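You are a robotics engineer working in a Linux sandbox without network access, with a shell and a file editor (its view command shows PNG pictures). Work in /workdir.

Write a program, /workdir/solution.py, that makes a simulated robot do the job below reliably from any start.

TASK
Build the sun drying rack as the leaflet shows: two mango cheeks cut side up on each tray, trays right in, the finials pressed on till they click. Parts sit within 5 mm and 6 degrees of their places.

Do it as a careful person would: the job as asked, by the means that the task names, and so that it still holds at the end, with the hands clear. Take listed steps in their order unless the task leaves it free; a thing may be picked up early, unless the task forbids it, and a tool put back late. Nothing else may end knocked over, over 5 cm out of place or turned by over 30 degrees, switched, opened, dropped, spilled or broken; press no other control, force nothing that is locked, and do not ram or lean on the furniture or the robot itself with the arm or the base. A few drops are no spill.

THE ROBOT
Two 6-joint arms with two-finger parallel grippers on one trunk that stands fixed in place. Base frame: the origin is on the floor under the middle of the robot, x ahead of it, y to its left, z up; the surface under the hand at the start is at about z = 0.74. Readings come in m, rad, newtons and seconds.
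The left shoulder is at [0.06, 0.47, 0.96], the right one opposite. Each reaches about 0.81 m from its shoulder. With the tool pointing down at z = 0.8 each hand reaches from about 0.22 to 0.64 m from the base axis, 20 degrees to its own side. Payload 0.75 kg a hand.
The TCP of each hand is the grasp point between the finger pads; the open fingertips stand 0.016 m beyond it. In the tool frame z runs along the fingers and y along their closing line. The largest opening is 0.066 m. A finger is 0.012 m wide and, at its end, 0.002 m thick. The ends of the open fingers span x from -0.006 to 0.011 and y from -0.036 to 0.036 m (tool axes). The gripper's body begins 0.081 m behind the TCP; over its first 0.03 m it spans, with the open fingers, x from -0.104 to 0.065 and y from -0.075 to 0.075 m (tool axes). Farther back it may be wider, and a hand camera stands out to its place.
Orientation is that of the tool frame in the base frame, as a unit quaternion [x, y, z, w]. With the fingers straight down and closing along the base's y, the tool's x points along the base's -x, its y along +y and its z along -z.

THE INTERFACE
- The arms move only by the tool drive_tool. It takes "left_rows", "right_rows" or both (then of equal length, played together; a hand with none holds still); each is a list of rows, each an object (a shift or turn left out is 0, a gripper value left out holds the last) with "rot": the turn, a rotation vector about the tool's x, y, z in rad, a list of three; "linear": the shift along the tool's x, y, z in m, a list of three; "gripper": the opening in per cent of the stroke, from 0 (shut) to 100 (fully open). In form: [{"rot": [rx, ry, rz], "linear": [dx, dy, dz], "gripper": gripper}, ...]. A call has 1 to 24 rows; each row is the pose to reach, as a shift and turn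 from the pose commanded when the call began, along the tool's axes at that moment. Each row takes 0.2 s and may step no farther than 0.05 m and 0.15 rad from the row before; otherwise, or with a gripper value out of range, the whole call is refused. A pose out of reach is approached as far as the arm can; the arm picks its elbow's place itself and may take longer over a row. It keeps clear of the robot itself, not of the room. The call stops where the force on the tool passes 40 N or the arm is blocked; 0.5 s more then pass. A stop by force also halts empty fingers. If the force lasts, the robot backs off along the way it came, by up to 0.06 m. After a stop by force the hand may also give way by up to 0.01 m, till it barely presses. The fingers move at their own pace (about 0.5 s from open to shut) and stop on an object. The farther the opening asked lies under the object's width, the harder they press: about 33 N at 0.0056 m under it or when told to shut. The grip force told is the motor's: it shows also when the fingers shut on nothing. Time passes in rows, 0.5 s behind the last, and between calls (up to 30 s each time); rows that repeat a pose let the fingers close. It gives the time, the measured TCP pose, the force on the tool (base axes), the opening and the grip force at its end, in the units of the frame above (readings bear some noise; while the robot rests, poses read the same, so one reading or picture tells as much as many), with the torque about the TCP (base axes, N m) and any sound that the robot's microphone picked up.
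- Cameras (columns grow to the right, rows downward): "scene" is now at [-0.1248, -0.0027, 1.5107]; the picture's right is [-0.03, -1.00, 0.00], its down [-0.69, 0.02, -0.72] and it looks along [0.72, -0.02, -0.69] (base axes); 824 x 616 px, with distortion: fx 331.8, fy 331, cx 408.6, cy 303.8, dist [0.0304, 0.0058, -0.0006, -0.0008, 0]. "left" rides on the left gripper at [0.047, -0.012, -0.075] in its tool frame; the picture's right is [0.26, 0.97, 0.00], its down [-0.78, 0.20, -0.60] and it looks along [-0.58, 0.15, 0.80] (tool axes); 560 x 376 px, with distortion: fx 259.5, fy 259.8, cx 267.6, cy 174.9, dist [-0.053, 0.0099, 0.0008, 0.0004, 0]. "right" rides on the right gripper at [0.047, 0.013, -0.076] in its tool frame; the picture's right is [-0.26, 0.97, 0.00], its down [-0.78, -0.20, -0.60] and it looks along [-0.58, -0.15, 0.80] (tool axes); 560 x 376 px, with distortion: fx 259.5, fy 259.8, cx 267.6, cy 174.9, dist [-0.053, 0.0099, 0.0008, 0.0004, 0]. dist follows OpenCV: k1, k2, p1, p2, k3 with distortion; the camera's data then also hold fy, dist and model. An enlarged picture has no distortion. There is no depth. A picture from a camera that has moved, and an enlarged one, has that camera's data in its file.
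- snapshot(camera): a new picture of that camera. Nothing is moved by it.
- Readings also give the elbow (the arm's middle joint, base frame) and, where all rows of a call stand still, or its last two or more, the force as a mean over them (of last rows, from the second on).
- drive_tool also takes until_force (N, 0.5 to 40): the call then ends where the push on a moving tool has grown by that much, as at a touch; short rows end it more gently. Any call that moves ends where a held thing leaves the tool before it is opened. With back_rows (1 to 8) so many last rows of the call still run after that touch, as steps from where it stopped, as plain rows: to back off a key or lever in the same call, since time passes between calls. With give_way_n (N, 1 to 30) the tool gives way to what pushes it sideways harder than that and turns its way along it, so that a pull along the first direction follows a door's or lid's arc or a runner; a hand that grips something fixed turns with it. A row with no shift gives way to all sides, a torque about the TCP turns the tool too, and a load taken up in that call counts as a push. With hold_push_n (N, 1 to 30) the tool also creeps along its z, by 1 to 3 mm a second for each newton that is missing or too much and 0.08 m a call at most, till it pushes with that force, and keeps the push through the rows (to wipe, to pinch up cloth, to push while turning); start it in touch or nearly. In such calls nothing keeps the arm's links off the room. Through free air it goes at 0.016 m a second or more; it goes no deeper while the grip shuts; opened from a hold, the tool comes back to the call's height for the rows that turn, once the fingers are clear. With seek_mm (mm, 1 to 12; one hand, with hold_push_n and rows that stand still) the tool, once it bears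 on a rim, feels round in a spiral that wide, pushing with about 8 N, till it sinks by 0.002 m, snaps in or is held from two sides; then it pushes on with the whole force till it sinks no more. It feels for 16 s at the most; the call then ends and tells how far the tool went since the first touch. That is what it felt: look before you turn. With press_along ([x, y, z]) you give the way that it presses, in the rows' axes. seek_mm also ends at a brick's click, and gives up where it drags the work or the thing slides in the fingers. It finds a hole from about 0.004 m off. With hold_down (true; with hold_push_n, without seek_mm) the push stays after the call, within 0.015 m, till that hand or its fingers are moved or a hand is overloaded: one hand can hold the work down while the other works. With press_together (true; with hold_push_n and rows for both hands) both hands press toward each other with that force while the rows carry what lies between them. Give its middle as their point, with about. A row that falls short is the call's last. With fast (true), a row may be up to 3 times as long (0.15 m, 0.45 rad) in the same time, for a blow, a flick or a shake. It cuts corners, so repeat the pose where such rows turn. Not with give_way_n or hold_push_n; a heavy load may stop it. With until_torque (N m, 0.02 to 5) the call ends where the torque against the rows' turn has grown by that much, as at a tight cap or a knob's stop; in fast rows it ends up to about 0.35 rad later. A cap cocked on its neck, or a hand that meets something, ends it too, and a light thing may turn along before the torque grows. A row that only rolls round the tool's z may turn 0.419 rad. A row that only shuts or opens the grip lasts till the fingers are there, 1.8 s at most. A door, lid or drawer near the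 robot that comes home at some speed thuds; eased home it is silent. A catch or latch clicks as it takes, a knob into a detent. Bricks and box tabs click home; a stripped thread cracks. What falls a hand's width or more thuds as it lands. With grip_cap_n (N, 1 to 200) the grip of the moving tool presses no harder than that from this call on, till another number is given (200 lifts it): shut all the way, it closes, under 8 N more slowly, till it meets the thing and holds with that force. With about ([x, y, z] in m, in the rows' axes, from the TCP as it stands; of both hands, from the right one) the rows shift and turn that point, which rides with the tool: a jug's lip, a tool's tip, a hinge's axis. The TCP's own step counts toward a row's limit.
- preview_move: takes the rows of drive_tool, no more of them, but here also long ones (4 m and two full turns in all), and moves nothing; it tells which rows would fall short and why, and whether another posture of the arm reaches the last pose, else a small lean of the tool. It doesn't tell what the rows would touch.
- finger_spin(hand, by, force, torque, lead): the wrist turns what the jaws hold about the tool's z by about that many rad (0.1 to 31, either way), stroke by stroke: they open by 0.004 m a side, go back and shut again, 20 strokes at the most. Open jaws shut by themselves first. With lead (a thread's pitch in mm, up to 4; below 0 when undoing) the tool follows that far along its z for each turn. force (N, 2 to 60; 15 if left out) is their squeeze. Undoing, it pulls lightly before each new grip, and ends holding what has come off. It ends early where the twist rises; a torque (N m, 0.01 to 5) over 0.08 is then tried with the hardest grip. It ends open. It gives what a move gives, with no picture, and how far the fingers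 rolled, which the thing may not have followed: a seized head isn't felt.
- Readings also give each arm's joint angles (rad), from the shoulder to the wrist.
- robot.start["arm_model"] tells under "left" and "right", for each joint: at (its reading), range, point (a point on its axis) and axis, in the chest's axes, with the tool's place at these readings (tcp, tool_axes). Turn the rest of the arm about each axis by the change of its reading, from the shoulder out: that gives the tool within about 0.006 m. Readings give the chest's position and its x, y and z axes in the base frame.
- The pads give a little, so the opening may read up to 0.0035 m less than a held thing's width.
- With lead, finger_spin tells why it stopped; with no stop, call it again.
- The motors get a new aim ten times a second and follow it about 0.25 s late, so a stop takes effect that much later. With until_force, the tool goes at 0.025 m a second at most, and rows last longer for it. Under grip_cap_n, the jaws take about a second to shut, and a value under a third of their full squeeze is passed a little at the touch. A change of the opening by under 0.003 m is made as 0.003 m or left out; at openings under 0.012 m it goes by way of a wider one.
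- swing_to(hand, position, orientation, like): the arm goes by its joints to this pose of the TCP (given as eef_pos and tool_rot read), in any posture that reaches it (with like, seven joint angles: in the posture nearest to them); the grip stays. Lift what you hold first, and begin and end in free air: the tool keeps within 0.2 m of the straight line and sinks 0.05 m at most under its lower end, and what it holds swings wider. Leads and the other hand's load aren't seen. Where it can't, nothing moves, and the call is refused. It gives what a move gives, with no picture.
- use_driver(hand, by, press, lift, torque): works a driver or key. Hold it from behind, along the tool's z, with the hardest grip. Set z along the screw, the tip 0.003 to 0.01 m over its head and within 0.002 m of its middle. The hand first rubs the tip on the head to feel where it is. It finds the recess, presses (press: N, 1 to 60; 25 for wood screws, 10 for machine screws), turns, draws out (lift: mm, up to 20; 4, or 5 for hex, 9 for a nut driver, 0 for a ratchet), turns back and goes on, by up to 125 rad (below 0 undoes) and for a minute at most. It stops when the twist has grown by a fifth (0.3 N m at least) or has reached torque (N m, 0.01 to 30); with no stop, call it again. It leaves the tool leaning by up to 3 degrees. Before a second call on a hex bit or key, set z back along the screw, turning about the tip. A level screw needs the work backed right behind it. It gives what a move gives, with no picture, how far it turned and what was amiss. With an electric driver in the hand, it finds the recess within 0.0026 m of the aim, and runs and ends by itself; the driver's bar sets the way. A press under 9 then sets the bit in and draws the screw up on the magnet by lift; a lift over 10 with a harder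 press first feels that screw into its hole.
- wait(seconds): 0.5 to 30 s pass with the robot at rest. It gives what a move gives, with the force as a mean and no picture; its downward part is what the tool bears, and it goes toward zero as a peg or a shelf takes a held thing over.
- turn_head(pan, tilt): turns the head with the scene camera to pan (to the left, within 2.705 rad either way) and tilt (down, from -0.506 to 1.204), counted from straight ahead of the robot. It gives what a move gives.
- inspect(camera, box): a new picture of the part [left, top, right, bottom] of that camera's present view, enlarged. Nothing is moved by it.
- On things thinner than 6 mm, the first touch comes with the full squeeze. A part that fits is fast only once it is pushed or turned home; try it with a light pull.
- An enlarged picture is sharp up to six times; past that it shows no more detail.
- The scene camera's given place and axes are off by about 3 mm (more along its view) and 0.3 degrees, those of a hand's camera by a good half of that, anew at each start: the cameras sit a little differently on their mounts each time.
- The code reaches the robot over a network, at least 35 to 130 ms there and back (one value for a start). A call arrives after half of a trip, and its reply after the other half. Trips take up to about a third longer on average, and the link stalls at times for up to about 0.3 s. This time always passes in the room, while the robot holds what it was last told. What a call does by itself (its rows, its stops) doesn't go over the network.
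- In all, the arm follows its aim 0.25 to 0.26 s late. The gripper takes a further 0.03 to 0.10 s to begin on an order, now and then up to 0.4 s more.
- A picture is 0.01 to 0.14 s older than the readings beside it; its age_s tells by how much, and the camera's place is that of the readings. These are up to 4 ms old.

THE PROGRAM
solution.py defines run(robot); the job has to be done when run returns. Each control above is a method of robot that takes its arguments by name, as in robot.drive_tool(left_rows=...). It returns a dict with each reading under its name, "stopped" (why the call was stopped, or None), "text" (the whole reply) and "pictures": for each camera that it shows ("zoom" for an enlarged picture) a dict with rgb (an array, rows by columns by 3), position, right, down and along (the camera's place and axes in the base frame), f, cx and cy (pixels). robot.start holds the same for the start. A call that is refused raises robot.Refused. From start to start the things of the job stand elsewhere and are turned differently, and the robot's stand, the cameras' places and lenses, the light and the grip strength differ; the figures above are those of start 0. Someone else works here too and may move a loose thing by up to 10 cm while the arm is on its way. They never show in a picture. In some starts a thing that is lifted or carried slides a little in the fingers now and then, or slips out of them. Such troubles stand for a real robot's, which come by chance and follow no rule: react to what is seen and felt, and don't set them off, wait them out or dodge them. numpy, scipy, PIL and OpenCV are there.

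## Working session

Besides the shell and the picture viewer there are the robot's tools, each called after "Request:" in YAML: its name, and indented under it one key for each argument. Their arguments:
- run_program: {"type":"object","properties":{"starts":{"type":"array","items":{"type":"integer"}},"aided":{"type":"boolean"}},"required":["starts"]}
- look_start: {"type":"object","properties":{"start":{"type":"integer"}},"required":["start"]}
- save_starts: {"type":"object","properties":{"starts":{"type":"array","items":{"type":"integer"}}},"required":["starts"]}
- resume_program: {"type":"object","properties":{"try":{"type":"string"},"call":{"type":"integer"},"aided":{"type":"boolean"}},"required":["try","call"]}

Start 0 reads:
t: 0.0
left_eef_pos: [0.3499, 0.0529, 0.973]
left_tool_rot: [0.001, 1.0, 0.005, -0.004]
left_wrist_force: [0.7, 0.9, -0.3]
left_torque: [0.01, -0.01, 0.04]
left_opening: 0.066
left_gripper_force: 0.0
left_joint angles: [0.963, 0.564, 0.0, 1.035, 0.002, 1.555, 0.96]
left_elbow: [0.1799, 0.2971, 1.182]
right_eef_pos: [0.4233, -0.3762, 1.0845]
right_tool_rot: [-0.001, 1.0, -0.002, -0.004]
right_wrist_force: [0.0, 0.7, 0.6]
right_torque: [-0.04, 0.05, 0.01]
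right_opening: 0.066
right_gripper_force: 0.0
right_joint angles: [0.253, 0.065, 0.0, 1.41, -0.002, 1.677, 0.251]
right_elbow: [0.1359, -0.4499, 1.2561]
chest position: [-0.0001, -0.0001, 0.9601]
chest axes: [[1.0, 0.0, 0.0], [0.0, 1.0, 0.0], [0.0, 0.0, 1.0]]
head pan, tilt: [-0.033, 0.766]
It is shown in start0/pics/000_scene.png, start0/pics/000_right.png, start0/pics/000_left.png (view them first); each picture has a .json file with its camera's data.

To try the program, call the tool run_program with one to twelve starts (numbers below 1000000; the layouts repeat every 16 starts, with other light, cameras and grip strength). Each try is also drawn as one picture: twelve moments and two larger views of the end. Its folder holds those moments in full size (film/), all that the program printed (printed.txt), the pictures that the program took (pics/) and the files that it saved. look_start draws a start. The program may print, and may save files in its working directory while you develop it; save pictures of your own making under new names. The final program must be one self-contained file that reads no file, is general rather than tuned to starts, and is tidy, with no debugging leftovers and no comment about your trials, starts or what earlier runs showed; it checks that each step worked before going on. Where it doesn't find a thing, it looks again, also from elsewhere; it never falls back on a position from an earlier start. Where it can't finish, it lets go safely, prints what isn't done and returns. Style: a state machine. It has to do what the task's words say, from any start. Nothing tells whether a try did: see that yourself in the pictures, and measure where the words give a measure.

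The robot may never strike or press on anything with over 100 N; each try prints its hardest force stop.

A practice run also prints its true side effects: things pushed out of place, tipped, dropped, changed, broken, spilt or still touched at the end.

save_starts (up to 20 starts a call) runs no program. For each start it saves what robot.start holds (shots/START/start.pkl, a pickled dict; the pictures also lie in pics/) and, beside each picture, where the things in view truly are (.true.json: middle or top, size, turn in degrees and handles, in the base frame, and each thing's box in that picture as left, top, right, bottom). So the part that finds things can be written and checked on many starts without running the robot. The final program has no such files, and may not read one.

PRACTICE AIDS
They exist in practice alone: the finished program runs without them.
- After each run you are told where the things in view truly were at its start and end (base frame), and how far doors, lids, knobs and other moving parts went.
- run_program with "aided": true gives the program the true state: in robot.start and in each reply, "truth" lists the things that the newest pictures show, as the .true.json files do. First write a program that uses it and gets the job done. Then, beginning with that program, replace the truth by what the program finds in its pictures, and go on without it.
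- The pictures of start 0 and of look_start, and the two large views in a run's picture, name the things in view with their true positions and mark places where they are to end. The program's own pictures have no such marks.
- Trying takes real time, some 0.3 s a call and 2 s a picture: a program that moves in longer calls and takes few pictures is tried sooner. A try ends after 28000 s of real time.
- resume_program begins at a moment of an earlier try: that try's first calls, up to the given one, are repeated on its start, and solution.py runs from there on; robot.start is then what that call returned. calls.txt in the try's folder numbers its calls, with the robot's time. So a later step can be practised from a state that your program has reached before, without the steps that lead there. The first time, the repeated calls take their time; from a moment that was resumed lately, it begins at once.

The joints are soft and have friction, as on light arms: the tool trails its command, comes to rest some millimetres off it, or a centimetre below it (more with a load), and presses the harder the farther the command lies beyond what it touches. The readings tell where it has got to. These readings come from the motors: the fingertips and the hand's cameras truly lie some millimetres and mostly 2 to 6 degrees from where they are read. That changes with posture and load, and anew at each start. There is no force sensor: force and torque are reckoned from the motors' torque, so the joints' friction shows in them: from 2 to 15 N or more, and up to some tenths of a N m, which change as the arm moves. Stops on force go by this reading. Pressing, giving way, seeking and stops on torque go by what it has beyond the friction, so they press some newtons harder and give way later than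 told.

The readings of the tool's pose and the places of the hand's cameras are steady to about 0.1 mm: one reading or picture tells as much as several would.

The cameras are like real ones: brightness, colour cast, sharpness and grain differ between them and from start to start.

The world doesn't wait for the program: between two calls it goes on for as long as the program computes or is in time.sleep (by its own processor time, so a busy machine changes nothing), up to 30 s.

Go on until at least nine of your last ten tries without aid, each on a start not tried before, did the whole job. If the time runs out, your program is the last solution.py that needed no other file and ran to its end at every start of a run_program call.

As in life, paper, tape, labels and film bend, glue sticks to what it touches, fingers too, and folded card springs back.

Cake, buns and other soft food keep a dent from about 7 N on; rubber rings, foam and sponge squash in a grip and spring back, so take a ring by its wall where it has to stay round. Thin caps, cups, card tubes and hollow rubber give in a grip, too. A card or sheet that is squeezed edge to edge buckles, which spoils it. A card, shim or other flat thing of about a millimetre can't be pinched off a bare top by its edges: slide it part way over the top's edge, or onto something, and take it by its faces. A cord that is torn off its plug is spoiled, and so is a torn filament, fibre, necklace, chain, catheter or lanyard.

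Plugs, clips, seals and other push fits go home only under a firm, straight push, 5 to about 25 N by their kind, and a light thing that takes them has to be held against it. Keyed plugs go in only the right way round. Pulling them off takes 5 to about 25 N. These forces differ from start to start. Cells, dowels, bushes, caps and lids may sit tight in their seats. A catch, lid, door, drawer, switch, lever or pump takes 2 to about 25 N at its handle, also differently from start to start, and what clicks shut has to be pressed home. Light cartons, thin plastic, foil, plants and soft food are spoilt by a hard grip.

```bash
cd /workdir; ls -laR . | head -50; cat start0/pics/*.json; nproc; python3 --version
```

```text
.:
total 16
drwxr-xr-x  4 agent agent 4096 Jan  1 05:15 .
drwxr-xr-x 22 root  root  4096 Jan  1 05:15 ..
drwxr-xr-x  2 agent agent 4096 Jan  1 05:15 pics
drwxr-xr-x  3 agent agent 4096 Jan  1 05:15 start0

./pics:
total 8
drwxr-xr-x 2 agent agent 4096 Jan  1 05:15 .
drwxr-xr-x 4 agent agent 4096 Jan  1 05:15 ..

./start0:
total 12
drwxr-xr-x 3 agent agent 4096 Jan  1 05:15 .
drwxr-xr-x 4 agent agent 4096 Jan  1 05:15 ..
drwxr-xr-x 2 agent agent 4096 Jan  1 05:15 pics

./start0/pics:
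total 1224
drwxr-xr-x 2 agent agent   4096 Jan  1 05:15 .
drwxr-xr-x 3 agent agent   4096 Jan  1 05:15 ..
-rw-r--r-- 1 agent agent    273 Jan  1  1970 000_left.json
-rw-r--r-- 1 agent agent 333326 Jan  1  1970 000_left.png
-rw-r--r-- 1 agent agent    277 Jan  1  1970 000_right.json
-rw-r--r-- 1 agent agent 260984 Jan  1  1970 000_right.png
-rw-r--r-- 1 agent agent    280 Jan  1  1970 000_scene.json
-rw-r--r-- 1 agent agent 632983 Jan  1  1970 000_scene.png
{"position": [0.3026, 0.0401, 1.0484], "right": [-0.2544, 0.967, 0.0128], "down": [0.7804, 0.1975, 0.5932], "along": [0.5712, 0.1609, -0.8049], "f": 259.5, "cx": 267.6, "cy": 174.9, "fy": 259.8, "dist": [-0.053, 0.0099, 0.0008, 0.0004, 0], "model": "radial", "age_s": 0.03}{"position": [0.3758, -0.3635, 1.1609], "right": [0.2535, 0.9673, -0.0061], "down": [0.7812, -0.201, 0.5911], "along": [0.5705, -0.1546, -0.8065], "f": 259.5, "cx": 267.6, "cy": 174.9, "fy": 259.8, "dist": [-0.053, 0.0099, 0.0008, 0.0004, 0], "model": "radial", "age_s": 0.022}{"position": [-0.1248, -0.0027, 1.5107], "right": [-0.0326, -0.9995, 0.0], "down": [-0.6928, 0.0226, -0.7208], "along": [0.7204, -0.0235, -0.6931], "f": 331.8, "cx": 408.6, "cy": 303.8, "fy": 331.0, "dist": [0.0304, 0.0058, -0.0006, -0.0008, 0], "model": "radial", "age_s": 0.031}2
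Python 3.13.15
```

View /workdir/start0/pics/000_scene.png

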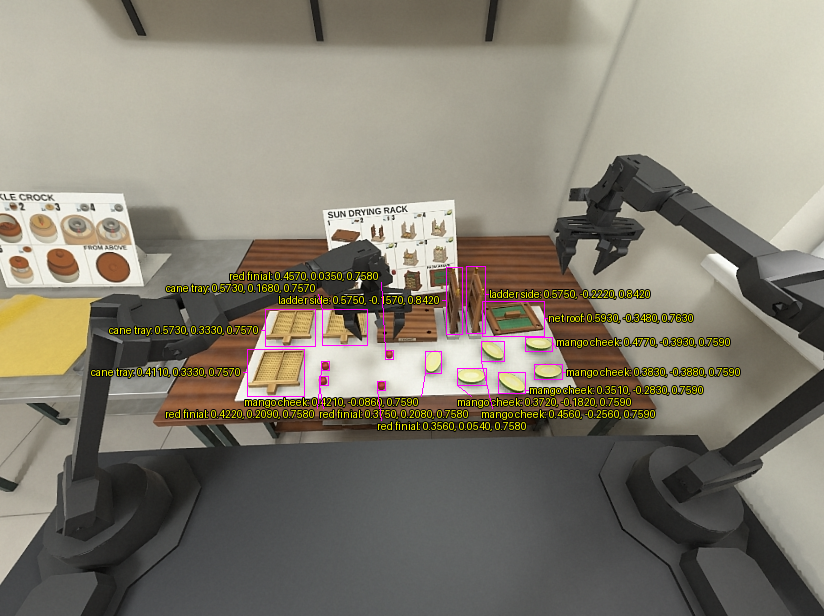

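View /workdir/start0/pics/000_right.png

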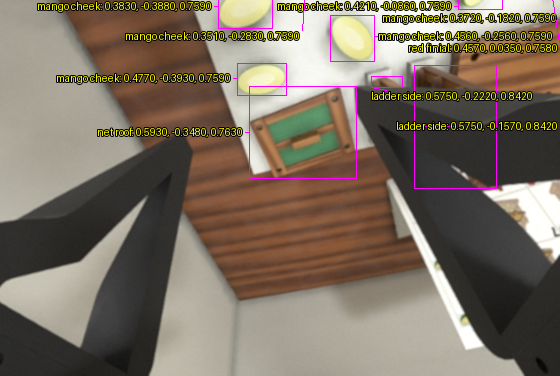

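View /workdir/start0/pics/000_left.png

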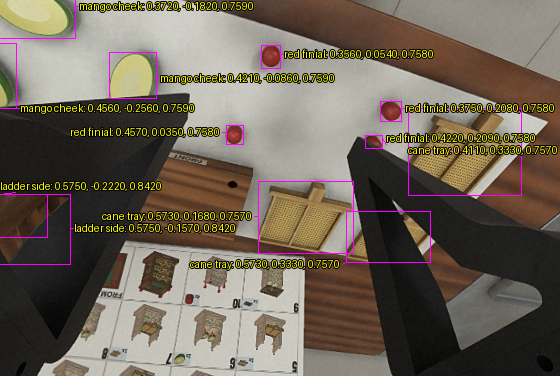

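Request:
save_starts:
  starts: [0,1,2,3,4,5,6,7,8,9,10,11,12,13,14,15]

```text
shots/0: start.pkl, pics/000_scene.true.json, pics/000_right.true.json, pics/000_left.true.json
shots/1: start.pkl, pics/000_scene.true.json, pics/000_right.true.json, pics/000_left.true.json
shots/2: start.pkl, pics/000_scene.true.json, pics/000_right.true.json, pics/000_left.true.json
shots/3: start.pkl, pics/000_scene.true.json, pics/000_right.true.json, pics/000_left.true.json
shots/4: start.pkl, pics/000_scene.true.json, pics/000_right.true.json, pics/000_left.true.json
shots/5: start.pkl, pics/000_scene.true.json, pics/000_right.true.json, pics/000_left.true.json
shots/6: start.pkl, pics/000_scene.true.json, pics/000_right.true.json, pics/000_left.true.json
shots/7: start.pkl, pics/000_scene.true.json, pics/000_right.true.json, pics/000_left.true.json
shots/8: start.pkl, pics/000_scene.true.json, pics/000_right.true.json, pics/000_left.true.json
shots/9: start.pkl, pics/000_scene.true.json, pics/000_right.true.json, pics/000_left.true.json
shots/10: start.pkl, pics/000_scene.true.json, pics/000_right.true.json, pics/000_left.true.json
shots/11: start.pkl, pics/000_scene.true.json, pics/000_right.true.json, pics/000_left.true.json
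shots/12: start.pkl, pics/000_scene.true.json, pics/000_right.true.json, pics/000_left.true.json
shots/13: start.pkl, pics/000_scene.true.json, pics/000_right.true.json, pics/000_left.true.json
shots/14: start.pkl, pics/000_scene.true.json, pics/000_right.true.json, pics/000_left.true.json
shots/15: start.pkl, pics/000_scene.true.json, pics/000_right.true.json, pics/000_left.true.json
```

```bash
cd /workdir; ls -R shots/0; cat shots/0/pics/000_scene.true.json; echo; python3 -c "
import pickle
d=pickle.load(open('shots/0/start.pkl','rb'))
for k,v in d.items():
    if k=='pictures':
        for c,p in v.items(): print(c,{a:(b if a!='rgb' else b.shape) for a,b in p.items()})
    else: print(k,repr(v))
"; pip list 2>/dev/null; free -g
```

```text
shots/0:
pics
start.pkl

shots/0/pics:
000_left.json
000_left.png
000_left.true.json
000_right.json
000_right.png
000_right.true.json
000_scene.json
000_scene.png
000_scene.true.json
{"time_s": 0.0, "things": [{"name": "ladder side", "centre": [0.575, -0.157, 0.842], "size": [0.024, 0.108, 0.185], "yaw": -90.0, "tilt": 0, "foot_top_z": [0.75, 0.935], "box": [446, 267, 462, 334]}, {"name": "ladder side", "centre": [0.575, -0.222, 0.842], "size": [0.024, 0.108, 0.185], "yaw": -90.0, "tilt": 0, "foot_top_z": [0.75, 0.935], "box": [466, 266, 485, 333]}, {"name": "cane tray", "centre": [0.573, 0.168, 0.757], "size": [0.13, 0.139, 0.018], "yaw": -90.0, "tilt": 0, "foot_top_z": [0.748, 0.766], "box": [322, 309, 367, 345]}, {"name": "mango cheek", "centre": [0.372, -0.182, 0.759], "size": [0.042, 0.074, 0.022], "yaw": 0.0, "tilt": 0, "foot_top_z": [0.748, 0.77], "box": [457, 368, 486, 385]}, {"name": "mango cheek", "centre": [0.421, -0.086, 0.759], "size": [0.042, 0.074, 0.022], "yaw": 69.0, "tilt": 0, "foot_top_z": [0.748, 0.77], "box":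 [425, 351, 441, 373]}, {"name": "cane tray", "centre": [0.573, 0.333, 0.757], "size": [0.13, 0.139, 0.018], "yaw": -90.0, "tilt": 0, "foot_top_z": [0.748, 0.766], "box": [265, 309, 315, 346]}, {"name": "mango cheek", "centre": [0.351, -0.283, 0.759], "size": [0.042, 0.074, 0.022], "yaw": -42.0, "tilt": 0, "foot_top_z": [0.748, 0.77], "box": [498, 372, 525, 393]}, {"name": "mango cheek", "centre": [0.456, -0.256, 0.759], "size": [0.042, 0.074, 0.022], "yaw": -53.0, "tilt": 0, "foot_top_z": [0.748, 0.77], "box": [481, 341, 504, 361]}, {"name": "cane tray", "centre": [0.411, 0.333, 0.757], "size": [0.13, 0.139, 0.018], "yaw": -90.0, "tilt": 0, "foot_top_z": [0.748, 0.766], "box": [247, 349, 304, 396]}, {"name": "mango cheek", "centre": [0.383, -0.388, 0.759], "size": [0.042, 0.074, 0.022], "yaw": 6.0, "tilt": 0, "foot_top_z": [0.748, 0.77], "box": [534, 364, 562, 379]}, {"name": "mango cheek", "centre": [0.477, -0.393, 0.759], "size": [0.042, 0.074, 0.022], "yaw": 175.0, "tilt": 0, "foot_top_z": [0.748, 0.77], "box": [525, 337, 552, 351]}, {"name": "net roof", "centre": [0.593, -0.348, 0.763], "size": [0.156, 0.12, 0.03], "yaw": 97.0, "tilt": 0, "foot_top_z": [0.748, 0.778], "box": [482, 301, 544, 336]}, {"name": "red finial", "centre": [0.375, 0.208, 0.758], "size": [0.02, 0.02, 0.02], "yaw": -90.0, "tilt": 0, "foot_top_z": [0.748, 0.768], "box": [319, 376, 328, 385]}, {"name": "red finial", "centre": [0.422, 0.209, 0.758], "size": [0.02, 0.02, 0.02], "yaw": -168.0, "tilt": 0, "foot_top_z": [0.748, 0.768], "box": [321, 361, 329, 370]}, {"name": "red finial", "centre": [0.356, 0.054, 0.758], "size": [0.02, 0.02, 0.02], "yaw": -101.0, "tilt": 0, "foot_top_z": [0.748, 0.768], "box": [377, 381, 385, 390]}, {"name": "red finial", "centre": [0.457, 0.035, 0.758], "size": [0.02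, 0.02, 0.02], "yaw": -112.0, "tilt": 0, "foot_top_z": [0.748, 0.768], "box": [385, 350, 393, 359]}]}
stopped None
text 't: 0.0\nleft_eef_pos: [0.3499, 0.0529, 0.973]\nleft_tool_rot: [0.001, 1.0, 0.005, -0.004]\nleft_wrist_force: [0.7, 0.9, -0.3]\nleft_torque: [0.01, -0.01, 0.04]\nleft_opening: 0.066\nleft_gripper_force: 0.0\nleft_joint angles: [0.963, 0.564, 0.0, 1.035, 0.002, 1.555, 0.96]\nleft_elbow: [0.1799, 0.2971, 1.182]\nright_eef_pos: [0.4233, -0.3762, 1.0845]\nright_tool_rot: [-0.001, 1.0, -0.002, -0.004]\nright_wrist_force: [0.0, 0.7, 0.6]\nright_torque: [-0.04, 0.05, 0.01]\nright_opening: 0.066\nright_gripper_force: 0.0\nright_joint angles: [0.253, 0.065, 0.0, 1.41, -0.002, 1.677, 0.251]\nright_elbow: [0.1359, -0.4499, 1.2561]\nchest position: [-0.0001, -0.0001, 0.9601]\nchest axes: [[1.0, 0.0, 0.0], [0.0, 1.0, 0.0], [0.0, 0.0, 1.0]]\nhead pan, tilt: [-0.033, 0.766]'
t 0.0
left_eef_pos [0.3499, 0.0529, 0.973]
left_tool_rot [0.001, 1.0, 0.005, -0.004]
left_wrist_force [0.7, 0.9, -0.3]
left_torque [0.01, -0.01, 0.04]
left_opening 0.066
left_gripper_force 0.0
left_joint angles [0.963, 0.564, 0.0, 1.035, 0.002, 1.555, 0.96]
left_elbow [0.1799, 0.2971, 1.182]
right_eef_pos [0.4233, -0.3762, 1.0845]
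right_tool_rot [-0.001, 1.0, -0.002, -0.004]
right_wrist_force [0.0, 0.7, 0.6]
right_torque [-0.04, 0.05, 0.01]
right_opening 0.066
right_gripper_force 0.0
right_joint angles [0.253, 0.065, 0.0, 1.41, -0.002, 1.677, 0.251]
right_elbow [0.1359, -0.4499, 1.2561]
chest position [-0.0001, -0.0001, 0.9601]
chest axes [[1.0, 0.0, 0.0], [0.0, 1.0, 0.0], [0.0, 0.0, 1.0]]
head pan, tilt [-0.033, 0.766]
scene {'position': array([-0.1248, -0.0027,  1.5107]), 'right': array([-0.0326, -0.9995,  0.    ]), 'down': array([-0.6928,  0.0226, -0.7208]), 'along': array([ 0.7204, -0.0235, -0.6931]), 'f': 331.8, 'cx': 408.6, 'cy': 303.8, 'fy': 331.0, 'dist': array([ 0.0304,  0.0058, -0.0006, -0.0008,  0.    ]), 'model': 'radial', 'age_s': 0.031, 'rgb': (616, 824, 3)}
right {'position': array([ 0.3758, -0.3635,  1.1609]), 'right': array([ 0.2535,  0.9673, -0.0061]), 'down': array([ 0.7812, -0.201 ,  0.5911]), 'along': array([ 0.5705, -0.1546, -0.8065]), 'f': 259.5, 'cx': 267.6, 'cy': 174.9, 'fy': 259.8, 'dist': array([-0.053 ,  0.0099,  0.0008,  0.0004,  0.    ]), 'model': 'radial', 'age_s': 0.022, 'rgb': (376, 560, 3)}
left {'position': array([0.3026, 0.0401, 1.0484]), 'right': array([-0.2544,  0.967 ,  0.0128]), 'down': array([0.7804, 0.1975, 0.5932]), 'along': array([ 0.5712,  0.1609, -0.8049]), 'f': 259.5, 'cx': 267.6, 'cy': 174.9, 'fy': 259.8, 'dist': array([-0.053 ,  0.0099,  0.0008,  0.0004,  0.    ]), 'model': 'radial', 'age_s': 0.03, 'rgb': (376, 560, 3)}
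arm_model {'left': {'at': [0.96307, 0.56461, 0.0, 1.03568, 0.00122, 1.55561, 0.95993], 'range': [[-3.05433, 3.05433], [-1.81514, 1.22173], [0.0, 0.0], [0.03491, 3.10669], [-3.05433, 3.05433], [-1.8326, 2.19911], [-3.05433, 3.05433]], 'point': [[0.06, 0.47, -0.048], [0.06, 0.47, 0.0], [0.06, 0.47, 0.0], [0.1804, 0.2969, 0.2216], [0.2945, 0.1328, 0.2157], [0.3516, 0.0507, 0.2127], [0.3506, 0.0519, 0.108]], 'axis': [[0.0, 0.0, -1.0], [0.8209, 0.571, 0.0], [0.0, 0.0, 0.0], [0.8209, 0.571, 0.0], [-0.5708, 0.8206, 0.0294], [0.8209, 0.571, -0.0013], [0.0092, -0.011, 0.9999]], 'slides': [False, False, False, False, False, False, False], 'tcp': [0.3498, 0.0529, 0.013], 'tool_axes': [[-1.0, 0.0023, 0.0085], [0.0024, 0.9999, 0.011], [-0.0084, 0.011, -0.9999]]}, 'right': {'at': [0.25395, 0.06458, 0.0, 1.41058, -0.0014, 1.67726, 0.25115], 'range': [[-3.05433, 3.05433], [-1.81514, 1.22173], [0.0, 0.0], [0.03491, 3.10669], [-3.05433, 3.05433], [-1.8326, 2.19911], [-3.05433, 3.05433]], 'point': [[0.06, -0.47, -0.0481], [0.06, -0.47, 0.0], [0.06, -0.47, 0.0], [0.1363, -0.4502, 0.2955], [0.329, -0.4002, 0.3146], [0.4253, -0.3752, 0.3242], [0.4243, -0.3756, 0.2194]], 'axis': [[0.0, 0.0, 1.0], [-0.2512, 0.9679, 0.0], [0.0, 0.0, 0.0], [-0.2512, 0.9679, 0.0], [0.9635, 0.25, 0.0954], [-0.251, 0.968, -0.0014], [-0.0102, -0.0042, -0.9999]], 'slides': [False, False, False, False, False, False, False], 'tcp': [0.4234, -0.376, 0.1244], 'tool_axes': [[-1.0, -0.0018, 0.0095], [-0.0019, 1.0, -0.0041], [-0.0095, -0.0042, -0.9999]]}}
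               total        used        free      shared  buff/cache   available
Mem:               3           0           3           0           0           3
Swap:              0           0           0
```

```bash
cd /workdir; python3 -c "
from PIL import Image
ims=[Image.open(f'shots/{i}/pics/000_scene.png').convert('RGB') for i in range(16)]
for k in range(4):
    W=Image.new('RGB',(1648,1232))
    for j in range(4):
        W.paste(ims[4*k+j],((j%2)*824,(j//2)*616))
    W.save(f'pics/sheet{k}.png')
"
python3 - <<'E'
import json,pickle
for i in range(16):
    d=pickle.load(open(f'/workdir/shots/{i}/start.pkl','rb'))
    print('==',i,d['left_eef_pos'],d['right_eef_pos'],d['head pan, tilt'],d['pictures']['scene']['position'],d['pictures']['scene']['f'], d['chest position'], d['arm_model']['left']['point'][0])
    seen={}
    for c in ['scene','left','right']:
        for t in json.load(open(f'/workdir/shots/{i}/pics/000_{c}.true.json'))['things']:
            seen[(t['name'],tuple(t['centre']))]=t
    for k in sorted(seen):
        t=seen[k]
        print('  ',t['name'],t['centre'],t['size'],t['yaw'],t['tilt'],t['foot_top_z'],{a:b for a,b in t.items() if a not in('name','centre','size','yaw','tilt','foot_top_z','box')})
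E
```

```text
== 0 [0.3499, 0.0529, 0.973] [0.4233, -0.3762, 1.0845] [-0.033, 0.766] [-0.1248 -0.0027  1.5107] 331.8 [-0.0001, -0.0001, 0.9601] [0.06, 0.47, -0.048]
   cane tray [0.411, 0.333, 0.757] [0.13, 0.139, 0.018] -90.0 0 [0.748, 0.766] {}
   cane tray [0.573, 0.168, 0.757] [0.13, 0.139, 0.018] -90.0 0 [0.748, 0.766] {}
   cane tray [0.573, 0.333, 0.757] [0.13, 0.139, 0.018] -90.0 0 [0.748, 0.766] {}
   ladder side [0.575, -0.222, 0.842] [0.024, 0.108, 0.185] -90.0 0 [0.75, 0.935] {}
   ladder side [0.575, -0.157, 0.842] [0.024, 0.108, 0.185] -90.0 0 [0.75, 0.935] {}
   mango cheek [0.351, -0.283, 0.759] [0.042, 0.074, 0.022] -42.0 0 [0.748, 0.77] {}
   mango cheek [0.372, -0.182, 0.759] [0.042, 0.074, 0.022] 0.0 0 [0.748, 0.77] {}
   mango cheek [0.383, -0.388, 0.759] [0.042, 0.074, 0.022] 6.0 0 [0.748, 0.77] {}
   mango cheek [0.421, -0.086, 0.759] [0.042, 0.074, 0.022] 69.0 0 [0.748, 0.77] {}
   mango cheek [0.456, -0.256, 0.759] [0.042, 0.074, 0.022] -53.0 0 [0.748, 0.77] {}
   mango cheek [0.477, -0.393, 0.759] [0.042, 0.074, 0.022] 175.0 0 [0.748, 0.77] {}
   net roof [0.593, -0.348, 0.763] [0.156, 0.12, 0.03] 97.0 0 [0.748, 0.778] {}
   red finial [0.356, 0.054, 0.758] [0.02, 0.02, 0.02] -101.0 0 [0.748, 0.768] {}
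   red finial [0.375, 0.208, 0.758] [0.02, 0.02, 0.02] -90.0 0 [0.748, 0.768] {}
   red finial [0.422, 0.209, 0.758] [0.02, 0.02, 0.02] -168.0 0 [0.748, 0.768] {}
   red finial [0.457, 0.035, 0.758] [0.02, 0.02, 0.02] -112.0 0 [0.748, 0.768] {}
== 1 [0.3461, 0.0738, 0.9734] [0.2953, -0.1946, 1.102] [-0.038, 0.948] [-0.1342 -0.0028  1.4966] 396.8 [0.0, -0.0, 0.9598] [0.06, 0.47, -0.048]
   cane tray [0.361, 0.333, 0.757] [0.13, 0.139, 0.018] -90.0 0 [0.748, 0.766] {}
   cane tray [0.523, 0.168, 0.757] [0.13, 0.139, 0.018] -90.0 0 [0.748, 0.766] {}
   cane tray [0.523, 0.333, 0.757] [0.13, 0.139, 0.018] -90.0 0 [0.748, 0.766] {}
   ladder side [0.525, -0.222, 0.842] [0.024, 0.108, 0.185] -90.0 0 [0.75, 0.935] {}
   ladder side [0.525, -0.157, 0.842] [0.024, 0.108, 0.185] -90.0 0 [0.75, 0.935] {}
   mango cheek [0.322, -0.392, 0.759] [0.042, 0.074, 0.022] 10.0 0 [0.748, 0.77] {}
   mango cheek [0.322, -0.287, 0.759] [0.042, 0.074, 0.022] 5.0 0 [0.748, 0.77] {}
   mango cheek [0.322, -0.182, 0.759] [0.042, 0.074, 0.022] 0.0 0 [0.748, 0.77] {}
   mango cheek [0.397, -0.392, 0.759] [0.042, 0.074, 0.022] 5.0 0 [0.748, 0.77] {}
   mango cheek [0.397, -0.287, 0.759] [0.042, 0.074, 0.022] 0.0 0 [0.748, 0.77] {}
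   mango cheek [0.398, -0.073, 0.759] [0.042, 0.074, 0.022] -43.0 0 [0.748, 0.77] {}
   net roof [0.559, -0.328, 0.763] [0.156, 0.12, 0.03] 9.0 0 [0.748, 0.778] {}
   red finial [0.31, 0.17, 0.758] [0.02, 0.02, 0.02] 127.0 0 [0.748, 0.768] {}
   red finial [0.325, 0.208, 0.758] [0.02, 0.02, 0.02] -90.0 0 [0.748, 0.768] {}
   red finial [0.367, 0.076, 0.758] [0.02, 0.02, 0.02] -106.0 0 [0.748, 0.768] {}
   red finial [0.385, 0.208, 0.758] [0.02, 0.02, 0.02] -90.0 0 [0.748, 0.768] {}Traceback (most recent call last):
  File "<stdin>", line 4, in <module>
KeyError: 'head pan, tilt'
```

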